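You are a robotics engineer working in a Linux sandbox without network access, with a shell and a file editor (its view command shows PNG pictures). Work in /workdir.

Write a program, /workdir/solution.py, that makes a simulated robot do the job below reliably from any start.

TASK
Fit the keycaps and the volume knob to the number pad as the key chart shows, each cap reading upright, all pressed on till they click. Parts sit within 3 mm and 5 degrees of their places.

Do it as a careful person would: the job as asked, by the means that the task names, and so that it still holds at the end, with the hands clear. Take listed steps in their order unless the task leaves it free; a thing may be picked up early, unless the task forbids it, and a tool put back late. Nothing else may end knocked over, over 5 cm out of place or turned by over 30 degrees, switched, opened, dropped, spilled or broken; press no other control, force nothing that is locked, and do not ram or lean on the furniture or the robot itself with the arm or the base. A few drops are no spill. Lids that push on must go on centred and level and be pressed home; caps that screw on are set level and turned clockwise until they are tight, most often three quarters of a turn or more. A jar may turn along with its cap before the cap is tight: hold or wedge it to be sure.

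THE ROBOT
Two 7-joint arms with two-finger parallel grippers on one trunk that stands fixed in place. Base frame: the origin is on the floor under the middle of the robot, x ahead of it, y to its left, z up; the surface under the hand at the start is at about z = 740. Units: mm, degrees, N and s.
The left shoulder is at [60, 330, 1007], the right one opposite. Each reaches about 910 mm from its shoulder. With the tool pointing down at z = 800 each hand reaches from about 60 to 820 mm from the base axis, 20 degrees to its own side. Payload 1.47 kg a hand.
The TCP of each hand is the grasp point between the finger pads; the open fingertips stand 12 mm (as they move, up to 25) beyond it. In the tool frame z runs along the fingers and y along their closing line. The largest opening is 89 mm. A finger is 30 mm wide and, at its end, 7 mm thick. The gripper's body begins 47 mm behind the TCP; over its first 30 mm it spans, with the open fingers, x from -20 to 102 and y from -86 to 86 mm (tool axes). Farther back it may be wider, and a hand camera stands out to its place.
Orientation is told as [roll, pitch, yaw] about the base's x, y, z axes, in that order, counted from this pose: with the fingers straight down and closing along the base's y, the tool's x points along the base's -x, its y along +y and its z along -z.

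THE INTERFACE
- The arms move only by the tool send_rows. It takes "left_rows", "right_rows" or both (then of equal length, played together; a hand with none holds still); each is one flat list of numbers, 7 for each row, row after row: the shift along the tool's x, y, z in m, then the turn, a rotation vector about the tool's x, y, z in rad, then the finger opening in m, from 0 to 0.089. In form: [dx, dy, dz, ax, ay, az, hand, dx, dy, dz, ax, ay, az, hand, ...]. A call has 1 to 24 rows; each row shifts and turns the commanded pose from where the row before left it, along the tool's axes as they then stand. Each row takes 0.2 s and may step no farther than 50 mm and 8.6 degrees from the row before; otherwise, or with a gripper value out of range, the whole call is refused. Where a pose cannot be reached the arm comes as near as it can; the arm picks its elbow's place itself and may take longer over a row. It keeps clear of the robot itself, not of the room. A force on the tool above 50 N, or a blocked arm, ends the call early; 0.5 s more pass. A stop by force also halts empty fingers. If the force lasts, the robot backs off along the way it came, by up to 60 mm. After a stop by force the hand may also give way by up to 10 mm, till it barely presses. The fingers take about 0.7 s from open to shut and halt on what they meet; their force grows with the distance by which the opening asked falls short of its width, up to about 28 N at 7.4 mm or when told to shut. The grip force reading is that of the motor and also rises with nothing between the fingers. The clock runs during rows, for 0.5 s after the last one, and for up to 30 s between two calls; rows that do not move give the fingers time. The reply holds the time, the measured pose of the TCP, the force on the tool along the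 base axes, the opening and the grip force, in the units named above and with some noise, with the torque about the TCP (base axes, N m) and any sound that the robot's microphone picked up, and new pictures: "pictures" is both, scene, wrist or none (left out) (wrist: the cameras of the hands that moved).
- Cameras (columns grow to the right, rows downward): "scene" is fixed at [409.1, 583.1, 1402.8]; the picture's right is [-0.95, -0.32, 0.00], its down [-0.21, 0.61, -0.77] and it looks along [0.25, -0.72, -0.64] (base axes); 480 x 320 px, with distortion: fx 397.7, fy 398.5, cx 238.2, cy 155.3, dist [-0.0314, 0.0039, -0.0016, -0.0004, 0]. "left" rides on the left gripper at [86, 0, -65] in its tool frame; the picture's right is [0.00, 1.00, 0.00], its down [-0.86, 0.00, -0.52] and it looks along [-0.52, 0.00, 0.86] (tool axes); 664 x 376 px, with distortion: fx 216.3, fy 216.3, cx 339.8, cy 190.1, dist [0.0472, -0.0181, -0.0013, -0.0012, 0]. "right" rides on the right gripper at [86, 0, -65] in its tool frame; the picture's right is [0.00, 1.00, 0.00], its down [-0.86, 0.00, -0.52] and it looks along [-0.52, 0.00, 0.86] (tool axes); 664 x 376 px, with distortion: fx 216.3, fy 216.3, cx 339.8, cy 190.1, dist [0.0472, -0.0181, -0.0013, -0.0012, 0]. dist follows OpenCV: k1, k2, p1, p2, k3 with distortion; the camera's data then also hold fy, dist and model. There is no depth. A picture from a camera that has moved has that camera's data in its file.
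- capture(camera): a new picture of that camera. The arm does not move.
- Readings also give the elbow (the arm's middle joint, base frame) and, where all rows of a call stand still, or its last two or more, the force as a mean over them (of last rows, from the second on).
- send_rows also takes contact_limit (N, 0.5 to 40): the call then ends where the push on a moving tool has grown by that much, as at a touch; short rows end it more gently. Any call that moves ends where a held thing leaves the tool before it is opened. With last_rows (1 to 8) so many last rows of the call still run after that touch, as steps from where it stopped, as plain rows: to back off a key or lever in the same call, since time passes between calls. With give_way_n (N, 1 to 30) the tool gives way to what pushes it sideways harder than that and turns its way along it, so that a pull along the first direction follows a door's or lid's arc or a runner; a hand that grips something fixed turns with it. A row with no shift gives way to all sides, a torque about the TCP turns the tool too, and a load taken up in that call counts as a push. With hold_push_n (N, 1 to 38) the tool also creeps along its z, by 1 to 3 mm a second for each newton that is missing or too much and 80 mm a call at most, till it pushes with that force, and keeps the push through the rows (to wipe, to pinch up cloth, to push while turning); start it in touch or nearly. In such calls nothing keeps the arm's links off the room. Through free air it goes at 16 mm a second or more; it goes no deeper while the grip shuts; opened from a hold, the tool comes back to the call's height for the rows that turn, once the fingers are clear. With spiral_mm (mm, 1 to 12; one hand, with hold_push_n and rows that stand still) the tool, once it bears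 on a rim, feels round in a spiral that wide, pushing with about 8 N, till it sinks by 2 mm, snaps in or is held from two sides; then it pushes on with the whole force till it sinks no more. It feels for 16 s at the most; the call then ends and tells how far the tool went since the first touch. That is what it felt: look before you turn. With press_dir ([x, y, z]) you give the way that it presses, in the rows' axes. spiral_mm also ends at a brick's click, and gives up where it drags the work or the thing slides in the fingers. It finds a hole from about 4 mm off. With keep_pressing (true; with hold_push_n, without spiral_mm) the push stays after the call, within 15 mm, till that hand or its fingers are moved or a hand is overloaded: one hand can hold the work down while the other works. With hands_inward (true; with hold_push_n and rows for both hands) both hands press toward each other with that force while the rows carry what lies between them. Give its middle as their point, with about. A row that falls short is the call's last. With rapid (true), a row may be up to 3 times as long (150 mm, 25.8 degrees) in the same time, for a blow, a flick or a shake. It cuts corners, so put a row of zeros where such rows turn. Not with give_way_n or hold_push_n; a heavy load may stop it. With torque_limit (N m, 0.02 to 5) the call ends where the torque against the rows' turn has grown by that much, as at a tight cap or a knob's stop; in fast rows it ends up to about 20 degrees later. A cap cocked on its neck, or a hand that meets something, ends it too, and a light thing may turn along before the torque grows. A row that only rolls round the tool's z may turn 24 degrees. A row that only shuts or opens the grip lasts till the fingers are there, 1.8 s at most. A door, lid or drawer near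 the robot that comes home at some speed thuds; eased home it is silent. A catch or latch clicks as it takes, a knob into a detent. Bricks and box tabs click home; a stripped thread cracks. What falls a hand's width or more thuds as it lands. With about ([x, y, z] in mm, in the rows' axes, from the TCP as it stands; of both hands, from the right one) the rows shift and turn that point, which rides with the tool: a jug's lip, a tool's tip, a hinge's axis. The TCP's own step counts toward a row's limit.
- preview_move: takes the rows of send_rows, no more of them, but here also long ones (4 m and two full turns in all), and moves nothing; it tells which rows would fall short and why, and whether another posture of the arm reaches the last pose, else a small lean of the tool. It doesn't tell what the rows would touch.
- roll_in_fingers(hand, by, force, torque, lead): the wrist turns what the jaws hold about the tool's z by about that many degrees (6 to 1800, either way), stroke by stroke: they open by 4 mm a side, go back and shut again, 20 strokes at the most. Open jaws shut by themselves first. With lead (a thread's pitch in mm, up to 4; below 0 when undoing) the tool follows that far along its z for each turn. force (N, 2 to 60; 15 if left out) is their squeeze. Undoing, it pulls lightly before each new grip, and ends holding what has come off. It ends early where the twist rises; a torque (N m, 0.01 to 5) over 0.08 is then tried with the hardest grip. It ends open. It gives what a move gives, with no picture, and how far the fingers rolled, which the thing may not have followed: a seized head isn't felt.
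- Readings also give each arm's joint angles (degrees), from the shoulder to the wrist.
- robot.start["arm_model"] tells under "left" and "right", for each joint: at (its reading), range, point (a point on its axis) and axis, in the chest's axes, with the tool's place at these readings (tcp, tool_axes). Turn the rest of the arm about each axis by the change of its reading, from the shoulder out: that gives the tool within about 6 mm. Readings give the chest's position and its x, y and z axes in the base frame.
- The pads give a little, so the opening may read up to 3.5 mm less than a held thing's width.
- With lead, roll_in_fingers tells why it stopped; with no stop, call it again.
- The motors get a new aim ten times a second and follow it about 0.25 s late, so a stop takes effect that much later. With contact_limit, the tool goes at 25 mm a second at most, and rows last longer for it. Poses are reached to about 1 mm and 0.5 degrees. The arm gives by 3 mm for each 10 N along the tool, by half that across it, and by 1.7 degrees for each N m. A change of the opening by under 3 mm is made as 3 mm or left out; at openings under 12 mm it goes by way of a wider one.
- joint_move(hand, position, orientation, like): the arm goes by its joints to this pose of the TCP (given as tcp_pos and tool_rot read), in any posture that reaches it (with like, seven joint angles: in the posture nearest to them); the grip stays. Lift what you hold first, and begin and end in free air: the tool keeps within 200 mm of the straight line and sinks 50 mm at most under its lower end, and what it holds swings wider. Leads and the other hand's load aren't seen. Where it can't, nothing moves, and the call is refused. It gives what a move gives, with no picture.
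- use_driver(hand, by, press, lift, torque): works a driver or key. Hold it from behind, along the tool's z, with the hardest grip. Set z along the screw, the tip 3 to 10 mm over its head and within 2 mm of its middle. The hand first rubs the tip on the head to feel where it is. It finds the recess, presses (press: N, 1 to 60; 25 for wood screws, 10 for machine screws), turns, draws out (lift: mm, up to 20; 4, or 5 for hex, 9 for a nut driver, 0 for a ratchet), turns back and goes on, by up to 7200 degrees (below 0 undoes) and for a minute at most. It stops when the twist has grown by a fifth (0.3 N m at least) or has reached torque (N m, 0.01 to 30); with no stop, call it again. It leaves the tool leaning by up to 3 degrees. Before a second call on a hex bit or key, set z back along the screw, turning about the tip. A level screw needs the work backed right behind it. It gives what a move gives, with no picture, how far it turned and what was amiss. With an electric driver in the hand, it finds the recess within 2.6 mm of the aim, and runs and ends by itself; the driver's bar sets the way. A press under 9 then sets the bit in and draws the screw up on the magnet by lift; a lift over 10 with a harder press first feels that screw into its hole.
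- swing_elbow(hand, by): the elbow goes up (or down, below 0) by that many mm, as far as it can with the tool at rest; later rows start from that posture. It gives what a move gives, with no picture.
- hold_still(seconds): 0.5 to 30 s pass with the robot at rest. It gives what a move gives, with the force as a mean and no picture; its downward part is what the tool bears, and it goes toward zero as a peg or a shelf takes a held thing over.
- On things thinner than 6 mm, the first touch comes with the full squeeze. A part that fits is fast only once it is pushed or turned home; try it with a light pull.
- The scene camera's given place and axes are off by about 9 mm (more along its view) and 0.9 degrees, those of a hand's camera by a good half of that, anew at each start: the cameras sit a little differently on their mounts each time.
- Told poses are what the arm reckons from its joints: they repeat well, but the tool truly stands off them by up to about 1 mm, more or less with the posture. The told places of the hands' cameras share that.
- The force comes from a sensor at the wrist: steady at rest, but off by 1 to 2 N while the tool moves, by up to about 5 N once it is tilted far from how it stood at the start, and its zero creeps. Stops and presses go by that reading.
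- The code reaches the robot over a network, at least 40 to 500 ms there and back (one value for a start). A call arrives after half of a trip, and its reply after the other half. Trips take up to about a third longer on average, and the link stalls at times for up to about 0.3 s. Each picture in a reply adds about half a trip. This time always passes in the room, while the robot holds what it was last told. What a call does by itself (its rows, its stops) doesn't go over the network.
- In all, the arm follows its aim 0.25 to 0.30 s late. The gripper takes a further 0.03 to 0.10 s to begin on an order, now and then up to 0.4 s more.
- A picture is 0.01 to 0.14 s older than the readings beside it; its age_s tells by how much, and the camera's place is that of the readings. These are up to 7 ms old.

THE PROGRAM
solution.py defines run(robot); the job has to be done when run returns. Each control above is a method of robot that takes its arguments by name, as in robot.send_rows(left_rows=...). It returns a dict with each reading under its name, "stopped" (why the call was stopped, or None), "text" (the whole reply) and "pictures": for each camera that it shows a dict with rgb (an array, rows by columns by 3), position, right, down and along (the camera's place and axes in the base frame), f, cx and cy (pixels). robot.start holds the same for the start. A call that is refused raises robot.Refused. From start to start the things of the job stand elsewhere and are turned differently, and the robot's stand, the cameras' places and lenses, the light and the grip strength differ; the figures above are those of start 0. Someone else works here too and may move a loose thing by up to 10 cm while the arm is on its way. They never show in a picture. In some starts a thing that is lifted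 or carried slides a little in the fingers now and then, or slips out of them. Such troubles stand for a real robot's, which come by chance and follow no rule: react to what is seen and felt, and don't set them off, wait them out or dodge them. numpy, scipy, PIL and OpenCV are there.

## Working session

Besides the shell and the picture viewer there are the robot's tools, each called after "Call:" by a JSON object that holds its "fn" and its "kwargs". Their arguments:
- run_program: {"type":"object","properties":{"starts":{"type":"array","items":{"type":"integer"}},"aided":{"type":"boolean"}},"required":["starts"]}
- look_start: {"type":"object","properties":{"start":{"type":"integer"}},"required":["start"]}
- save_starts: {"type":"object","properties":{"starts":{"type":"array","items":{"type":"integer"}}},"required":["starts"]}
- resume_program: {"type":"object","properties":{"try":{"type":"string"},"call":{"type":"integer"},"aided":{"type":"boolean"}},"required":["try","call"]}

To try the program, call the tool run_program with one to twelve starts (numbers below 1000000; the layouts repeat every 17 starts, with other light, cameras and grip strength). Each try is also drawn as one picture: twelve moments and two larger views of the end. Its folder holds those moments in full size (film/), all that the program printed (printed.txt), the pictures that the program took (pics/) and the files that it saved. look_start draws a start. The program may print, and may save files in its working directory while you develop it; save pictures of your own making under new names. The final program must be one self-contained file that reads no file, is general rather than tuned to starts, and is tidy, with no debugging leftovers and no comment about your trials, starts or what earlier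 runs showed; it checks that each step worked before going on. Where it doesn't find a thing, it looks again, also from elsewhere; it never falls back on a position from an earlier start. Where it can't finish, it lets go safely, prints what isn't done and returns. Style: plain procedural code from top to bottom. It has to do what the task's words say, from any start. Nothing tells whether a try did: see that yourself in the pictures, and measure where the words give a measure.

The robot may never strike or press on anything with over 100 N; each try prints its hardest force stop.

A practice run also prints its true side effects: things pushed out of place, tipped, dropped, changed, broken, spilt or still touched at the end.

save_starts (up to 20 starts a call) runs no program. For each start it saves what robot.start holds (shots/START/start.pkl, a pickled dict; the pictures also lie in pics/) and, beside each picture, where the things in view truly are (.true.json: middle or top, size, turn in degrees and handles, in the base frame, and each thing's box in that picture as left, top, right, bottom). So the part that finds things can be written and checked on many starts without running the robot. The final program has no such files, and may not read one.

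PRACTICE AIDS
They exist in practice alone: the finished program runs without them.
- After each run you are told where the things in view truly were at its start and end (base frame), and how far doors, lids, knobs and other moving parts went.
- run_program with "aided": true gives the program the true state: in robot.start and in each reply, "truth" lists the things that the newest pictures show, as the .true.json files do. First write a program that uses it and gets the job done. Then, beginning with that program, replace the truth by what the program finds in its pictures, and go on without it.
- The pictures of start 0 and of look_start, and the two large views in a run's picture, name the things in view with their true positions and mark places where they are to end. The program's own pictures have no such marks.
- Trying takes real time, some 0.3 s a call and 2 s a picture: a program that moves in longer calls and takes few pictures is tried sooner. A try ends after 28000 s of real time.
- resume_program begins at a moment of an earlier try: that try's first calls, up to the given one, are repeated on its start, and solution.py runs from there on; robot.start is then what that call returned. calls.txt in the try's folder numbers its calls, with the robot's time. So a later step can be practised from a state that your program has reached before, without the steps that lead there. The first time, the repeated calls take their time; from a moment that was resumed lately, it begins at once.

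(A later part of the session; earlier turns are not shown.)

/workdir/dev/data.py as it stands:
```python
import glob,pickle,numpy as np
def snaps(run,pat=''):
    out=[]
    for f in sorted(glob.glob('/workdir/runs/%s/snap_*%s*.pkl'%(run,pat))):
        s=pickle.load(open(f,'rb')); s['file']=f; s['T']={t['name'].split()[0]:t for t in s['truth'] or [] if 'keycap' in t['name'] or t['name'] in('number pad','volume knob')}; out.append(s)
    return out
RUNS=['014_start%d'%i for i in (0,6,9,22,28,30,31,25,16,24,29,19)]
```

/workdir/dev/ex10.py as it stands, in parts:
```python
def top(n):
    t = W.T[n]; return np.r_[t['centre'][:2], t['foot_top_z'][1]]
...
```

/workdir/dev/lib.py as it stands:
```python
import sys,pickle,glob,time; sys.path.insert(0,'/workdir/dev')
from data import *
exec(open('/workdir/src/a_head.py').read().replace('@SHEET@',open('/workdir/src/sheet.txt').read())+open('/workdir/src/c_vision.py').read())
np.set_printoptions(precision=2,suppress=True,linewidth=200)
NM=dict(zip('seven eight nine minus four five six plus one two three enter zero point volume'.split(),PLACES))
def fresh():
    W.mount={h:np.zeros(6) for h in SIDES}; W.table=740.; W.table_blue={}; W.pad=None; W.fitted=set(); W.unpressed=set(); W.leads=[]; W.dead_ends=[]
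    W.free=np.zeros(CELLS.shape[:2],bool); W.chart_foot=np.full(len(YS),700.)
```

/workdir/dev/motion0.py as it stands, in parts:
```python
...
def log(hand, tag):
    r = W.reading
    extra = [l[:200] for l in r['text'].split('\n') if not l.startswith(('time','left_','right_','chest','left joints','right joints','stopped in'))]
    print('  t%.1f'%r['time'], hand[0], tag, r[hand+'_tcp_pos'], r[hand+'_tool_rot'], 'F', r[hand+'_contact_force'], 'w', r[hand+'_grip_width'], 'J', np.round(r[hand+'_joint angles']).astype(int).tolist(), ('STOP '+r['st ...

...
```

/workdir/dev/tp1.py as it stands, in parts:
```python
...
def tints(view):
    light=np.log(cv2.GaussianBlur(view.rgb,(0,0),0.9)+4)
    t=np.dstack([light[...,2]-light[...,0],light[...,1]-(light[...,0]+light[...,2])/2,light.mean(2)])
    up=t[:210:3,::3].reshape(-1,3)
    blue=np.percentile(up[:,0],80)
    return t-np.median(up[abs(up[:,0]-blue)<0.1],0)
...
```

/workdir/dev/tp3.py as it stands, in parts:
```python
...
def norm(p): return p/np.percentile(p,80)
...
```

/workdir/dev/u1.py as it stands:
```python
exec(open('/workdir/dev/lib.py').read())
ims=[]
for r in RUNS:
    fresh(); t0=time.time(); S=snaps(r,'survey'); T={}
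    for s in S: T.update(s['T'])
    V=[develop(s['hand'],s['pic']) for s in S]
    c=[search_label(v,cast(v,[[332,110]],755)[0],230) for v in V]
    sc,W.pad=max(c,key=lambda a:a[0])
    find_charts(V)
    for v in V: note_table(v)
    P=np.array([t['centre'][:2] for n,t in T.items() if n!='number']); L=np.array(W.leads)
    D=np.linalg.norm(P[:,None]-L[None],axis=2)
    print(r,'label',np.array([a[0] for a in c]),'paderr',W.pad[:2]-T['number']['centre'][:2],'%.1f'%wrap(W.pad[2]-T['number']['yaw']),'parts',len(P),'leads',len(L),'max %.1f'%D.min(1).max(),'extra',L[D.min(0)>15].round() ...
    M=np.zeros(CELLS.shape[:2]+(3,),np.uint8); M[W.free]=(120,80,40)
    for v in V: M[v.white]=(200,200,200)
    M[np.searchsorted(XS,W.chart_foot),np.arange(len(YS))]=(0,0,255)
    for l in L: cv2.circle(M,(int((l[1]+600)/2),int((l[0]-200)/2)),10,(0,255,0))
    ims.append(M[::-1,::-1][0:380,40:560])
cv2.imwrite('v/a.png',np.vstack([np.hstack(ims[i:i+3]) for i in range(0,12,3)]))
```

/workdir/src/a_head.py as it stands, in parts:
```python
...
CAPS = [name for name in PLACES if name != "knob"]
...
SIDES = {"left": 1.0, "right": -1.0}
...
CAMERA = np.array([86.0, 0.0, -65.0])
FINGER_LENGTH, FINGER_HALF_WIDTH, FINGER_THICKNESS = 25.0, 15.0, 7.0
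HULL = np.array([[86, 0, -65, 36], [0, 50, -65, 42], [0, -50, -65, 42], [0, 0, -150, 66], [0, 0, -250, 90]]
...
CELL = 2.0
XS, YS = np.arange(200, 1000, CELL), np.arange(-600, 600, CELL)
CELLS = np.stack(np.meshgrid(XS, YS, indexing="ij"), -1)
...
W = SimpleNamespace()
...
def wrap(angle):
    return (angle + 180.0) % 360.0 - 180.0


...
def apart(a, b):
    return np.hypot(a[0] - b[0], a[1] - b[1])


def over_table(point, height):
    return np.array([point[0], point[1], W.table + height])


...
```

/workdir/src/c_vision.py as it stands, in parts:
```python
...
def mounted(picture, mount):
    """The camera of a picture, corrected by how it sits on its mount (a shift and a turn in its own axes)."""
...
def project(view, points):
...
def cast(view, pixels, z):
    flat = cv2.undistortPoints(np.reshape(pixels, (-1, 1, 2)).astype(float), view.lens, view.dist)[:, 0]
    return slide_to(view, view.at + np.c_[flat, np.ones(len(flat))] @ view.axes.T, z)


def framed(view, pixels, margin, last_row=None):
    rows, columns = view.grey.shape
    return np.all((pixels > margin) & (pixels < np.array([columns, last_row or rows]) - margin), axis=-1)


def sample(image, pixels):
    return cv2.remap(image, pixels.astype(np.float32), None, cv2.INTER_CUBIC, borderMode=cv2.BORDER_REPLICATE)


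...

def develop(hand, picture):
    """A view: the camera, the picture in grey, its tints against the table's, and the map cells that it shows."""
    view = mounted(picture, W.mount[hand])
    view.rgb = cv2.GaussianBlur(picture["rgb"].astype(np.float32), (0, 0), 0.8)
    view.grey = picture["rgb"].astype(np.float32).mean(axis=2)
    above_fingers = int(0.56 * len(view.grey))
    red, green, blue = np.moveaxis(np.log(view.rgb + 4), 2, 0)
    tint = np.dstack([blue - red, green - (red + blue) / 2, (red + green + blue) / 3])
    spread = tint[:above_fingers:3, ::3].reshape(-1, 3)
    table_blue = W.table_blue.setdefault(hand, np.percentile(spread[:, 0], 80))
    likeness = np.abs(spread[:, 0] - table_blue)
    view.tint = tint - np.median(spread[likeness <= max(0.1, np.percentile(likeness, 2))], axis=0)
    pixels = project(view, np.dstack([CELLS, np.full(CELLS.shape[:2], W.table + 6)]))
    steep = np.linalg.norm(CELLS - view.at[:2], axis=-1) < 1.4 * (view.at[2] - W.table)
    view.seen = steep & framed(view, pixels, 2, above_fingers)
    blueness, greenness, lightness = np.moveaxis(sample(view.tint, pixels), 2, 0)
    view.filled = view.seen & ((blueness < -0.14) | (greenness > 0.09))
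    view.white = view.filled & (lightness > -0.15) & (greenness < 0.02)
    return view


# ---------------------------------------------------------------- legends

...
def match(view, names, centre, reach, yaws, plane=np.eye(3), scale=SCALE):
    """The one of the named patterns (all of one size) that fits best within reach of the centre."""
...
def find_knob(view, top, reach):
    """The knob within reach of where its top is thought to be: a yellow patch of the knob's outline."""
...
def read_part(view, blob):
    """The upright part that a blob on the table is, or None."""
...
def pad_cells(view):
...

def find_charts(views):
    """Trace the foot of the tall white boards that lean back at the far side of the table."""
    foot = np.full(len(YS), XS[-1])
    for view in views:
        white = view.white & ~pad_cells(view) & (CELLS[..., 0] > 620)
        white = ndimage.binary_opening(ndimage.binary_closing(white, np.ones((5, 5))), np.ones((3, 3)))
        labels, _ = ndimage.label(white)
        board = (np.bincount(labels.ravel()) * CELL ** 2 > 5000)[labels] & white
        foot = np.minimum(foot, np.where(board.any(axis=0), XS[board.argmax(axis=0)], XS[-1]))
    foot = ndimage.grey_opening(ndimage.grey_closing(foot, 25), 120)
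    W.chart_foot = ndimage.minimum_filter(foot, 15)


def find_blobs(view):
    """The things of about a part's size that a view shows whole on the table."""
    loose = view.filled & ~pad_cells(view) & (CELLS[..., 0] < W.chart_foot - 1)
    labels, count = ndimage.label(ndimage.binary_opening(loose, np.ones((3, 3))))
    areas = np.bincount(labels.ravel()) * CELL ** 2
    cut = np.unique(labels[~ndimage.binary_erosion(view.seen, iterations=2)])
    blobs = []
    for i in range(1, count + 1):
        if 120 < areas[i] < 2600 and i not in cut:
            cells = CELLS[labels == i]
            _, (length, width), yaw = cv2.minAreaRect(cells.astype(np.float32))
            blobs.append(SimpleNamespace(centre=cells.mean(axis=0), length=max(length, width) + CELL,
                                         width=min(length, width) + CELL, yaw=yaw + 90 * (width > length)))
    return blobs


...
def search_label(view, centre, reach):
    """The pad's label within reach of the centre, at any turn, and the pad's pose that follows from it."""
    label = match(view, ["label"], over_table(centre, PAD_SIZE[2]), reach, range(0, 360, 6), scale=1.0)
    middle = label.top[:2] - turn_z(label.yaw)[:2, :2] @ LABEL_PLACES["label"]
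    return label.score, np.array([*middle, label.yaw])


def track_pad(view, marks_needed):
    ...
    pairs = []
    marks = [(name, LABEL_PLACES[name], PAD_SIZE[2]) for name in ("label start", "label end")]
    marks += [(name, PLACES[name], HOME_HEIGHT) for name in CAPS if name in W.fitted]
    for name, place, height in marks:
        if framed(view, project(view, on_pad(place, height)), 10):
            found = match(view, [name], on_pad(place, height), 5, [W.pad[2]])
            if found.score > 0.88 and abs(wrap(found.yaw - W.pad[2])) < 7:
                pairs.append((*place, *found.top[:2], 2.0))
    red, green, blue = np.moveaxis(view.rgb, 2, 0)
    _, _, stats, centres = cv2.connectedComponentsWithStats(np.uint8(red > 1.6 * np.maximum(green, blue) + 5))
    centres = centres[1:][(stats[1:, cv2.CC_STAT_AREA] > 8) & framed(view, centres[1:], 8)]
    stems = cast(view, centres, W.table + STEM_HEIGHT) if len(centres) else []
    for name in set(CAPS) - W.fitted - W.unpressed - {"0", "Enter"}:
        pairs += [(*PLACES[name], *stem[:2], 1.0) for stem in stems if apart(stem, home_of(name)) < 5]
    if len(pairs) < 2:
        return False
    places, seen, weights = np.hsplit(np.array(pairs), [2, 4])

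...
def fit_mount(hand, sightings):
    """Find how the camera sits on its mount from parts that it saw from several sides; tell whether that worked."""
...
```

View /workdir/v/a.png

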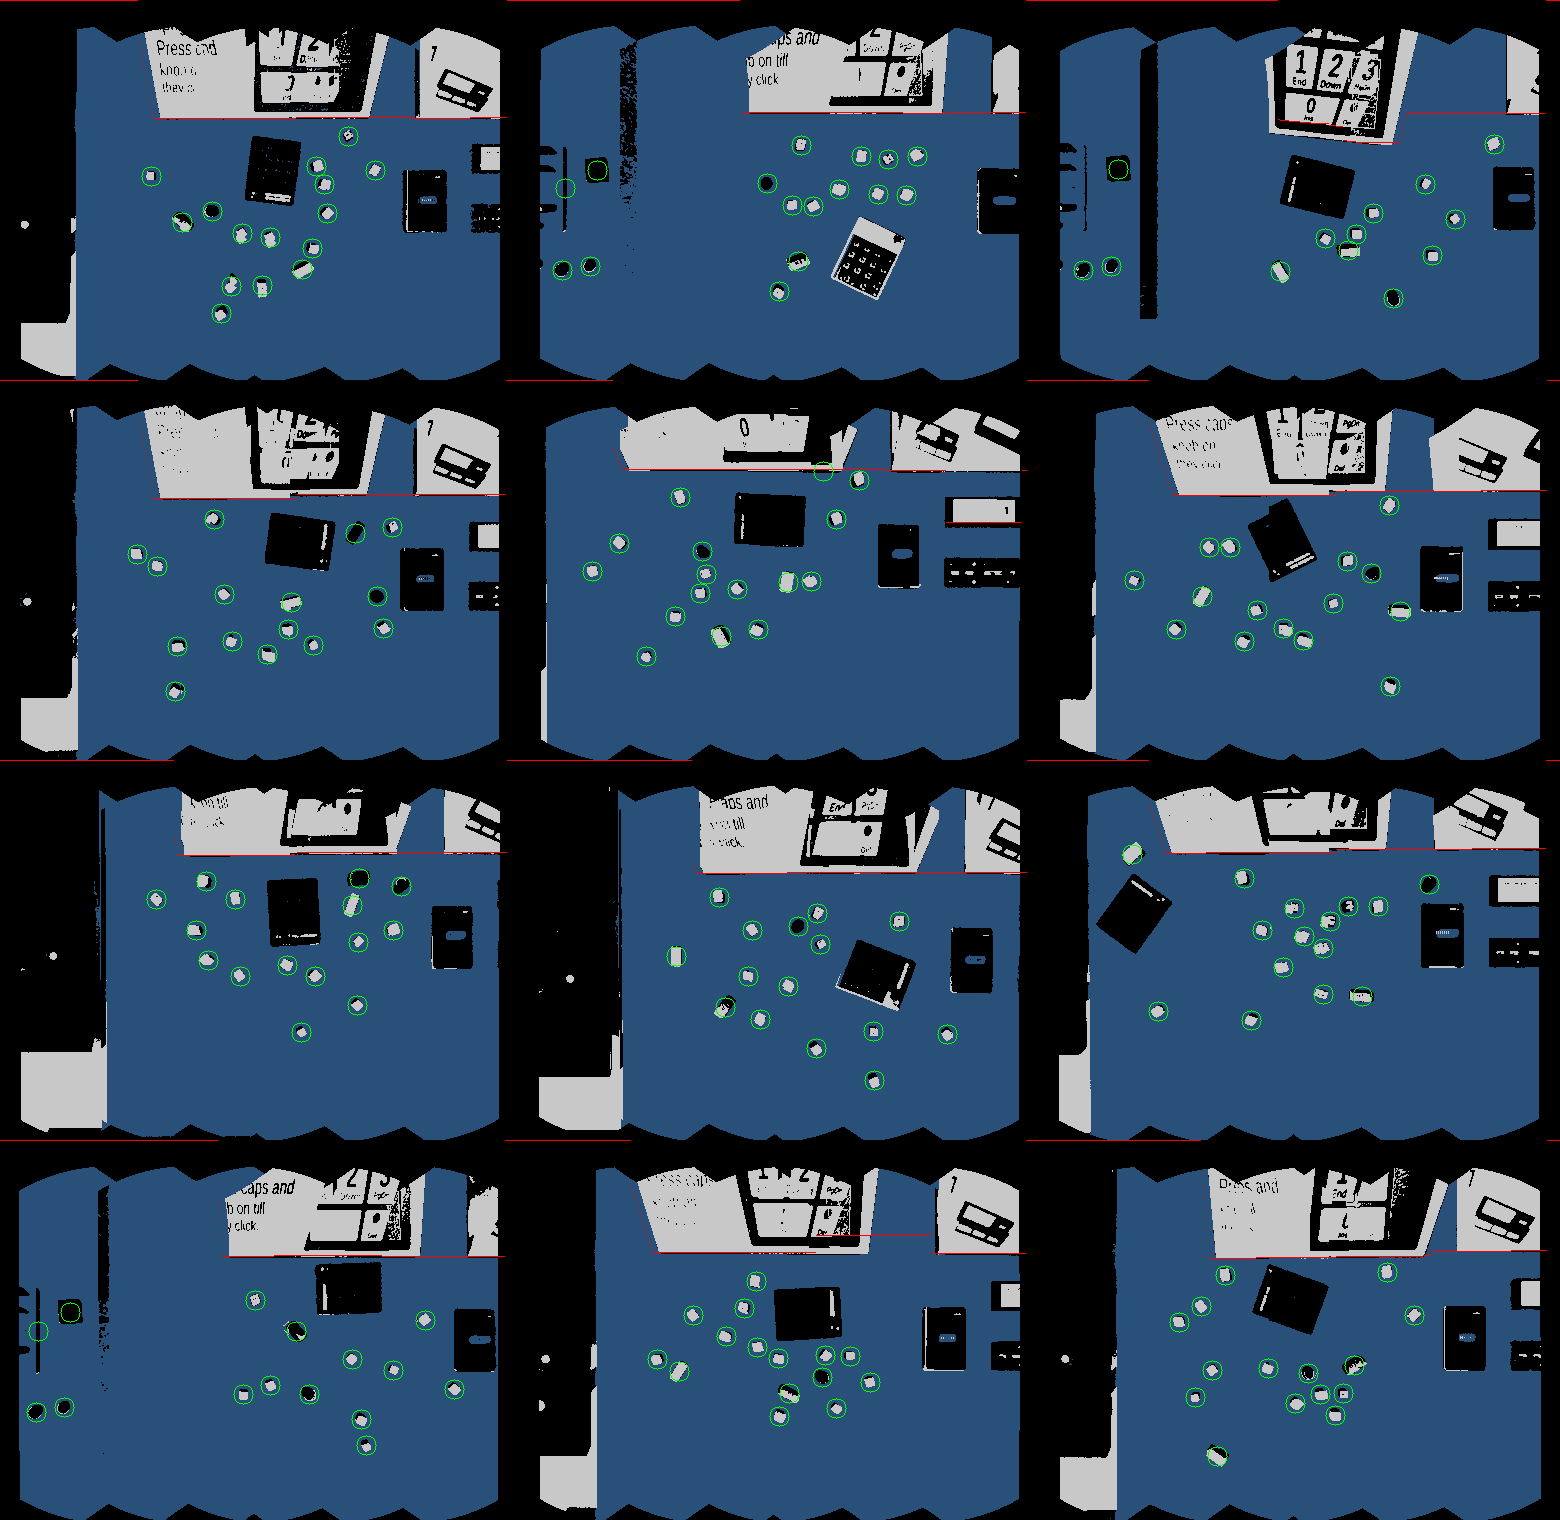

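```bash
cd /workdir; python - <<'EOF'
p='src/c_vision.py'; s=open(p).read()
a=s.index('def develop'); b=s.index('# ---------------------------------------------------------------- legends')
s=s[:a]+'''def tints(picture):
    """Blueness, greenness and lightness of each pixel, as logarithms so that shadows change only the last."""
    red, green, blue = np.moveaxis(np.log(cv2.GaussianBlur(picture["rgb"].astype(np.float32), (0, 0), 0.8) + 4), 2, 0)
    return np.dstack([blue - red, green - (red + blue) / 2, (red + green + blue) / 3])


def develop(hand, picture):
    """A view: the camera, the picture in grey, its tints against the table's, and the map cells that it shows."""
    view = mounted(picture, W.mount[hand])
    view.grey, view.tint = picture["rgb"].astype(np.float32).mean(axis=2), tints(picture)
    spread = view.tint[:CLEAR_ROWS:3, ::3].reshape(-1, 3)
    unlike = np.abs(spread[:, 0] - W.table_blue[hand])
    view.tint -= np.median(spread[unlike <= max(0.1, np.percentile(unlike, 2))], axis=0)
    pixels = project(view, np.dstack([CELLS, np.full(CELLS.shape[:2], W.table + 6)]))
    steep = np.linalg.norm(CELLS - view.at[:2], axis=-1) < 1.4 * (view.at[2] - W.table)
    view.seen = steep & framed(view, pixels, 2, CLEAR_ROWS)
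    blueness, greenness, lightness = np.moveaxis(sample(view.tint, pixels), 2, 0)
    view.filled = view.seen & ((blueness < -0.14) | (greenness > 0.09))
    view.white = view.filled & (lightness > -0.15) & (greenness < 0.02)
    return view


'''+s[b:]
a=s.index('def find_charts'); b=s.index('def find_blobs')
s=s[:a]+'''def find_charts(views):
    """Trace the foot of the tall white boards that lean back at the far side of the table."""
    foot = np.full(len(YS), XS[-1])
    for view in views:
        filled = view.filled & ~pad_cells(view) & (CELLS[..., 0] > 620)
        white = ndimage.binary_opening(ndimage.binary_closing(view.white & filled, np.ones((5, 5))), np.ones((3, 3)))
        labels, _ = ndimage.label(white)
        board = (np.bincount(labels.ravel()) * CELL ** 2 > 7000)[labels] & white
        board = ndimage.binary_dilation(board, iterations=25, mask=ndimage.binary_opening(filled, np.ones((3, 3))))
        foot = np.minimum(foot, np.where(board.any(axis=0), XS[board.argmax(axis=0)], XS[-1]))
    W.chart_foot = ndimage.grey_opening(ndimage.grey_closing(foot, 25), 25)


'''+s[b:]
s=s.replace("red, green, blue = np.moveaxis(view.rgb, 2, 0)\n    _, _, stats",'red, green, blue = np.moveaxis(cv2.GaussianBlur(view.picture["rgb"].astype(np.float32), (0, 0), 0.7), 2, 0)\n    _, _, stats')
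open(p,'w').write(s)
p='src/a_head.py'; s=open(p).read()
s=s.replace("FINGER_LENGTH, FINGER","CLEAR_ROWS = 210\nFINGER_LENGTH, FINGER",1)
open(p,'w').write(s)
EOF
cat >> dev/lib.py <<'EOF'
def blue(S):
    for h in SIDES:
        L=[tints(s['pic'])[:CLEAR_ROWS,:,0] for s in S if s['hand']==h]
        if L: W.table_blue[h]=np.percentile(L,85)
EOF
python - <<'EOF'
s=open('/workdir/dev/u1.py').read()
s=s.replace("    V=[develop","    blue(S)\n    V=[develop").replace("c=[search_label(v,cast(v,[[332,110]],755)[0],230) for v in V]","c=[(1,np.r_[T['number']['centre'][:2],T['number']['yaw']])]")
open('/workdir/dev/u1.py','w').write(s)
EOF
time python dev/u1.py | cut -c1-14,45-
```

```text
014_start0 labs 15 leads 15 max 9.3 extra [] 0.4s
014_start6 labs 15 leads 15 max 7.5 extra [] 0.4s
014_start9 labs 15 leads 15 max 7.3 extra [] 0.4s
014_start22 lats 15 leads 15 max 8.6 extra [] 0.4s
014_start28 lats 15 leads 15 max 6.9 extra [] 0.4s
014_start30 lats 15 leads 15 max 10.5 extra [] 0.4s
014_start31 lats 15 leads 15 max 12.5 extra [] 0.4s
014_start25 lats 15 leads 15 max 5.9 extra [] 0.4s
014_start16 lats 15 leads 15 max 10.1 extra [] 0.4s
014_start24 lats 15 leads 15 max 11.0 extra [] 0.4s
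014_start29 lats 15 leads 15 max 3.1 extra [] 0.3s
014_start19 lats 15 leads 15 max 5.3 extra [] 0.4s
real	0m4.947s
user	0m4.960s
sys	0m0.440s
```

View /workdir/v/a.png

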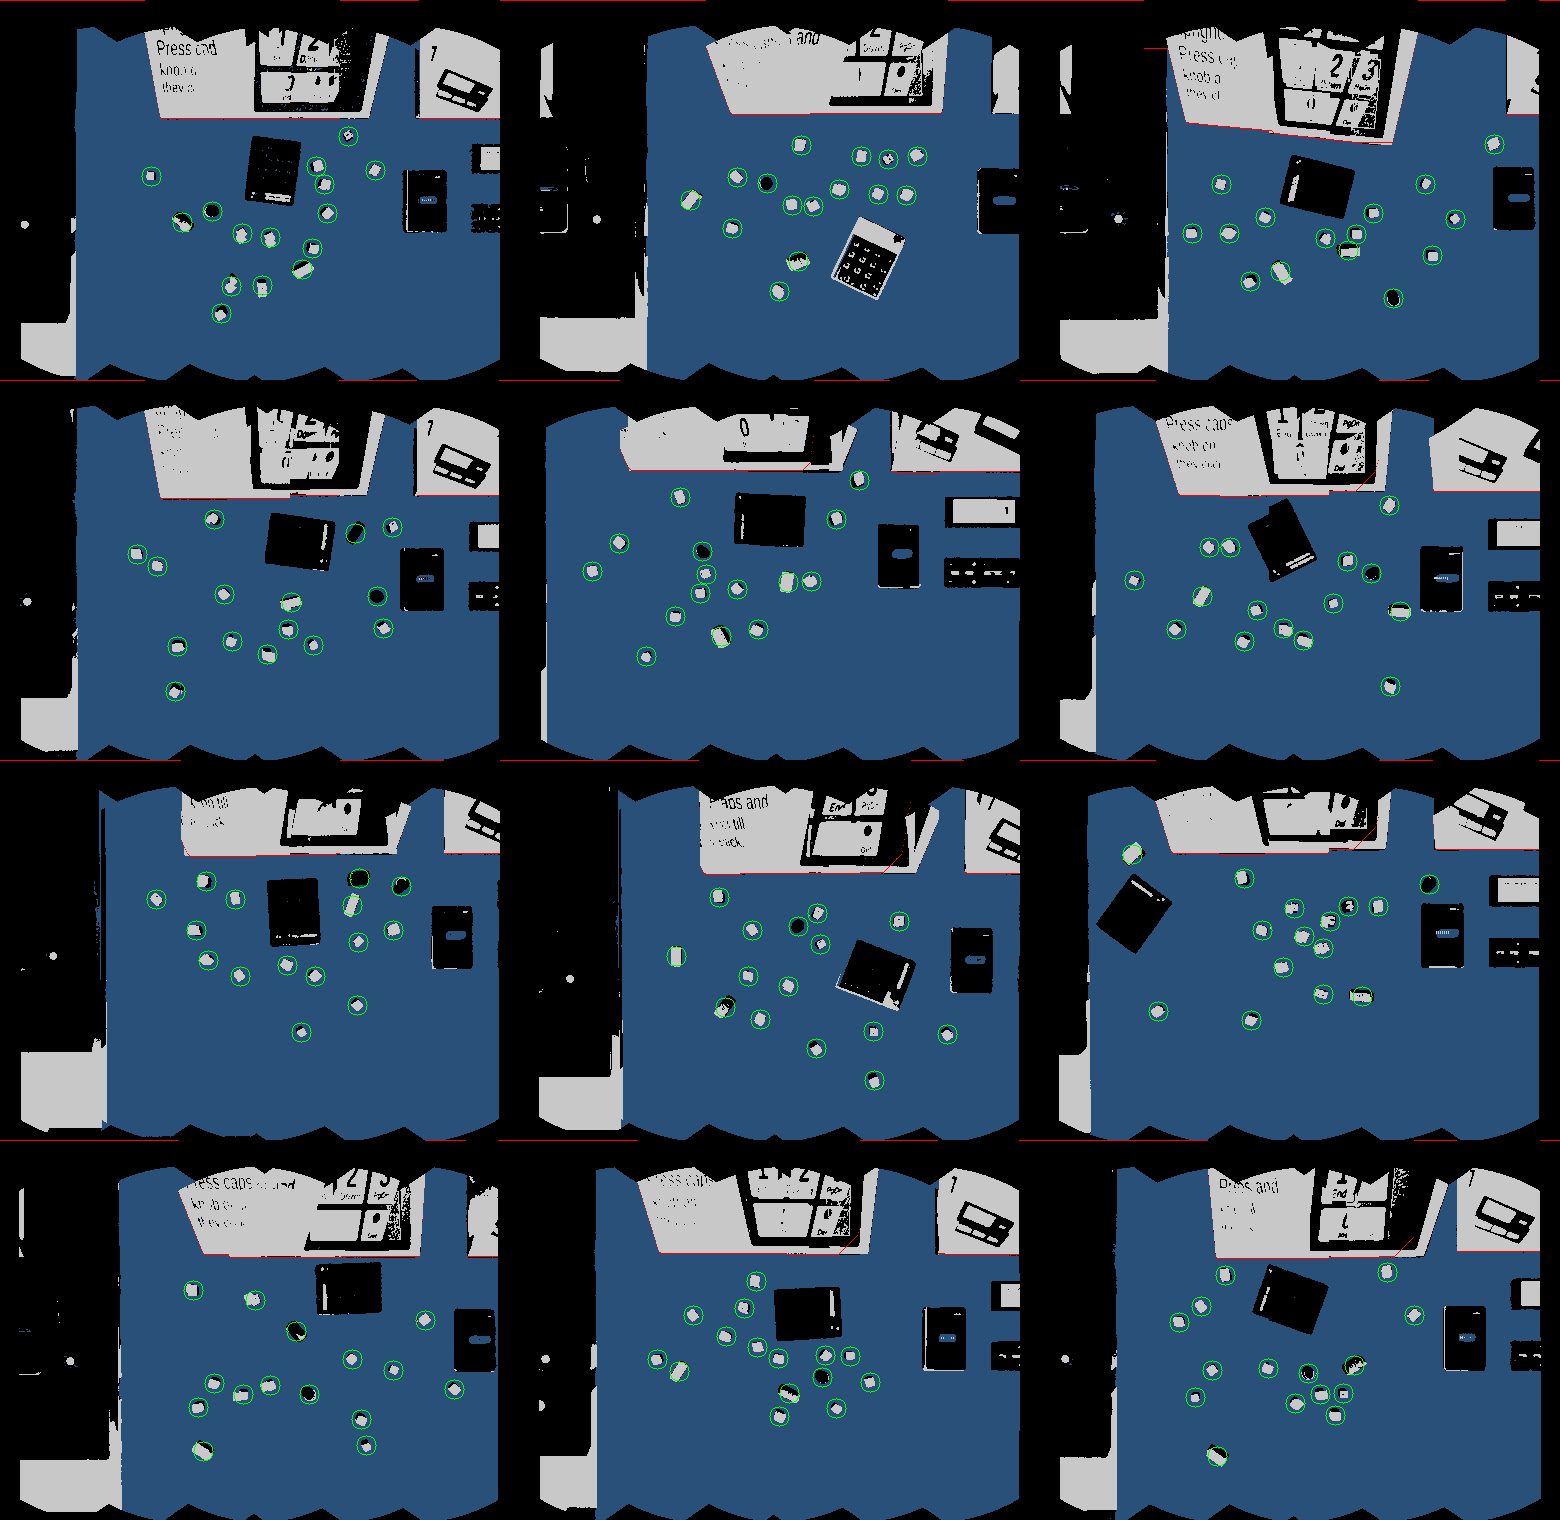

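```bash
cd /workdir; sed -i 's/iterations=25, mask/iterations=45, mask/' src/c_vision.py; cat > dev/u2.py <<'EOF'
exec(open('/workdir/dev/lib.py').read())
M,_=pickle.load(open('dev/mounts2.pkl','rb'))
SC=[];ER=[];KN=[]
for r in RUNS:
    fresh(); t0=time.time(); S=snaps(r,'survey'); T={}
    for s in S: T.update(s['T'])
    blue(S); W.pad=np.r_[T['number']['centre'][:2],T['number']['yaw']]
    find_charts([develop(s['hand'],s['pic']) for s in S])
    for h in SIDES:
        sg=[];n=0
        for s in snaps(r,'cal'):
            if s['hand']!=h: continue
            v=develop(h,s['pic']); n+=1
            for b in find_blobs(v):
                if apart(b.centre,v.at)<140:
                    p=read_part(v,b)
                    if p: sg.append((v,p))
        ok=fit_mount(h,sg)
        E=[]
        for s in snaps(r):
            if s['hand']!=h or 'survey' in s['file']: continue
            v=develop(h,s['pic'])
            for b in find_blobs(v):
                if apart(b.centre,v.at)>110: continue
                k=min(s['T'],key=lambda k:apart(s['T'][k]['centre'],b.centre),default=None)
                cap=match(v,CAPS,over_table(b.centre,12),max(6,b.length/2-4),range(0,360,10)); knob=find_knob(v,over_table(b.centre,15),8)
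                p=max(cap,knob,key=lambda f:f.score)
                if k is None or apart(s['T'][k]['centre'],b.centre)>10 or k=='number': print('  nothing',s['file'][-25:],b.centre,p.name,'%.2f'%p.score); continue
                t=s['T'][k]; dy=0 if k=='volume' else wrap(p.yaw-t['yaw'])
                if p.name!=NM[k] or abs(dy)>5 or p.score<0.9: print('  BAD',r,s['file'][-25:],k,p.name,'%.2f %.0f'%(p.score,dy),np.round(project(v,p.top)),round(np.linalg.norm(p.top-v.at)))
                else: E.append(p.top[:2]-t['centre'][:2]); SC.append((p.score,k=='volume',dy)); 
                if k=='volume': KN.append((cap.score,knob.score))
        E=np.array(E)
        print(r,h,n,len(sg),ok,W.mount[h],'n',len(E),'mean',E.mean(0),'sd',E.std(0),'%.0fs'%(time.time()-t0))
SC=np.array(SC); print(np.percentile(SC[SC[:,1]==0,0],[0,1,5,50]),SC[:,2].std(),np.array(KN).min(0),np.array(KN).max(0))
EOF
time python dev/u2.py
```

```text
014_start0 left 5 9 True [-8.09 -0.48  1.06 -0.35 -0.2  -0.21] n 11 mean [-0.23 -0.9 ] sd [0.37 0.52] 3s
014_start0 right 5 14 True [-0.45  3.45 -4.97 -0.02  0.29 -0.01] n 12 mean [ 0.02 -1.05] sd [0.29 0.22] 6s
014_start6 left 5 9 True [-0.09 -0.92 -0.69 -0.6  -0.09 -0.23] n 7 mean [ 1.75 -1.23] sd [0.16 0.26] 2s
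014_start6 right 5 15 True [ 2.22 -3.9   3.48  0.2   0.21 -0.13] n 19 mean [ 0.43 -0.49] sd [0.36 0.34] 5s
014_start9 left 5 15 True [ 3.48  3.06  7.08 -0.05 -0.05  0.11] n 9 mean [-0.61 -0.57] sd [0.25 0.09] 3s
014_start9 right 5 14 True [-2.56  0.25 -1.91 -0.33  0.22 -0.06] n 21 mean [0.51 0.5 ] sd [0.28 0.33] 7s
014_start22 left 5 7 True [-2.99  4.82 -5.38  0.08 -0.17  0.07] n 6 mean [ 0.12 -1.07] sd [0.22 0.24] 2s
014_start22 right 5 13 True [-0.88  5.97 -1.8  -0.1   0.15 -0.16] n 18 mean [ 0.22 -0.04] sd [0.38 0.34] 6s
  BAD 014_start28 /snap_010_view_volume.pkl volume knob 0.89 0 [339. 148.] 133
014_start28 left 5 16 True [ 0.23 -0.5   0.44  0.22 -0.14 -0.16] n 22 mean [-0.77 -0.91] sd [0.29 0.42] 5s
014_start28 right 5 8 True [ 0.32 -4.1  -2.01  0.07  0.43  0.03] n 6 mean [1.01 0.29] sd [0.12 0.38] 7s
014_start30 left 5 10 True [-2.34  4.84  4.61 -0.75 -0.21  0.1 ] n 10 mean [-0.37 -0.24] sd [0.31 0.21] 3s
  BAD 014_start30 _start30/snap_016_cal.pkl volume knob 0.90 0 [435.  78.] 128
  BAD 014_start30 /snap_021_view_volume.pkl volume knob 0.89 0 [341. 151.] 128
014_start30 right 5 8 True [ 0.01 -3.94  5.18 -0.56 -0.32  0.26] n 10 mean [1.11 0.04] sd [0.4  0.49] 5s
  BAD 014_start31 _start31/snap_003_cal.pkl five 5 0.87 0 [339.  76.] 133
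  BAD 014_start31 _start31/snap_003_cal.pkl seven 7 0.86 1 [315. 174.] 150
  BAD 014_start31 _start31/snap_004_cal.pkl two 2 0.82 1 [421. 127.] 141
  nothing _start31/snap_004_cal.pkl [720.24  49.58] 8 0.85
  BAD 014_start31 _start31/snap_005_cal.pkl two 2 0.86 -0 [353. 151.] 175
  BAD 014_start31 _start31/snap_005_cal.pkl nine 9 0.90 -0 [476.  96.] 190
  BAD 014_start31 _start31/snap_005_cal.pkl five 5 0.88 -0 [265. 132.] 179
  BAD 014_start31 _start31/snap_005_cal.pkl seven 7 0.88 1 [194.  49.] 186
  BAD 014_start31 _start31/snap_006_cal.pkl five 5 0.85 -1 [420. 116.] 138
  BAD 014_start31 _start31/snap_007_cal.pkl five 5 0.90 -1 [340. 169.] 170
  BAD 014_start31 _start31/snap_007_cal.pkl seven 7 0.88 1 [420. 164.] 179
014_start31 left 5 5 False [0. 0. 0. 0. 0. 0.] n 0 mean nan sd nan 4s
014_start31 right 5 9 True [ 3.   -1.59 -3.54  0.04  0.31  0.11] n 10 mean [-0.03 -0.32] sd [0.61 0.42] 6s
014_start25 left 5 11 True [ 2.5  -0.21 -1.93 -0.19 -0.11  0.19] n 9 mean [0.35 1.84] sd [0.46 0.09] 3s
014_start25 right 5 6 True [ 0.95 -2.89  4.26 -0.19  0.24 -0.4 ] n 13 mean [ 0.19 -0.4 ] sd [0.4  0.29] 6s
014_start16 left 5 6 True [ 0.86 -1.   -6.28  0.16 -0.32  0.32] n 5 mean [-0.52  0.55] sd [0.13 0.31] 2s
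014_start16 right 5 10 True [ 0.76 -4.27  1.27 -0.3   0.16 -0.02] n 10 mean [-0.14 -0.46] sd [0.4  0.19] 4s
014_start24 left 5 12 True [-3.14 -7.25 -4.26  0.13  0.01  0.23] n 10 mean [0.78 1.17] sd [0.32 0.18] 3s
  BAD 014_start24 _start24/snap_013_cal.pkl minus - 0.90 -1 [363. 171.] 187
  BAD 014_start24 /snap_018_view_volume.pkl volume knob 0.90 0 [339. 150.] 138
014_start24 right 5 9 True [ 0.64  0.45 -4.42 -0.07 -0.02  0.11] n 13 mean [0.   1.11] sd [0.66 0.41] 6s
014_start29 left 5 11 True [ 0.34  1.88  0.01 -0.1   0.36  0.18] n 7 mean [-1.27  0.51] sd [0.17 0.33] 2s
  BAD 014_start29 /snap_018_view_volume.pkl volume knob 0.89 0 [345. 148.] 135
014_start29 right 5 12 True [-3.55 -0.09 -1.14 -0.44  0.3  -0.12] n 30 mean [-0.53 -0.09] sd [0.37 0.41] 7s
014_start19 left 5 8 True [ 1.85  1.26  1.72 -0.23  0.29 -0.08] n 8 mean [-1.07  0.36] sd [0.26 0.19] 3s
  BAD 014_start19 /snap_021_view_volume.pkl volume knob 0.90 0 [342. 146.] 129
014_start19 right 5 10 True [-1.22  0.11  5.25 -0.14 -0.19 -0.09] n 16 mean [-0.24  0.51] sd [0.46 0.24] 5s
[0.92 0.95 0.96 0.98] 0.5487851421735129 [0.64 0.89] [0.8  0.94]/workdir/dev/u2.py:34: RuntimeWarning: Mean of empty slice.
  print(r,h,n,len(sg),ok,W.mount[h],'n',len(E),'mean',E.mean(0),'sd',E.std(0),'%.0fs'%(time.time()-t0))
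numpy/_core/_methods.py:144: RuntimeWarning: invalid value encountered in scalar divide
  ret = ret.dtype.type(ret / rcount)
numpy/_core/_methods.py:222: RuntimeWarning: Degrees of freedom <= 0 for slice
  ret = _var(a, axis=axis, dtype=dtype, out=out, ddof=ddof,
numpy/_core/_methods.py:180: RuntimeWarning: invalid value encountered in divide
  arrmean = um.true_divide(arrmean, div, out=arrmean,
numpy/_core/_methods.py:214: RuntimeWarning: invalid value encountered in scalar divide
  ret = ret.dtype.type(ret / rcount)

real	1m10.630s
user	1m10.285s
sys	0m1.944s
```

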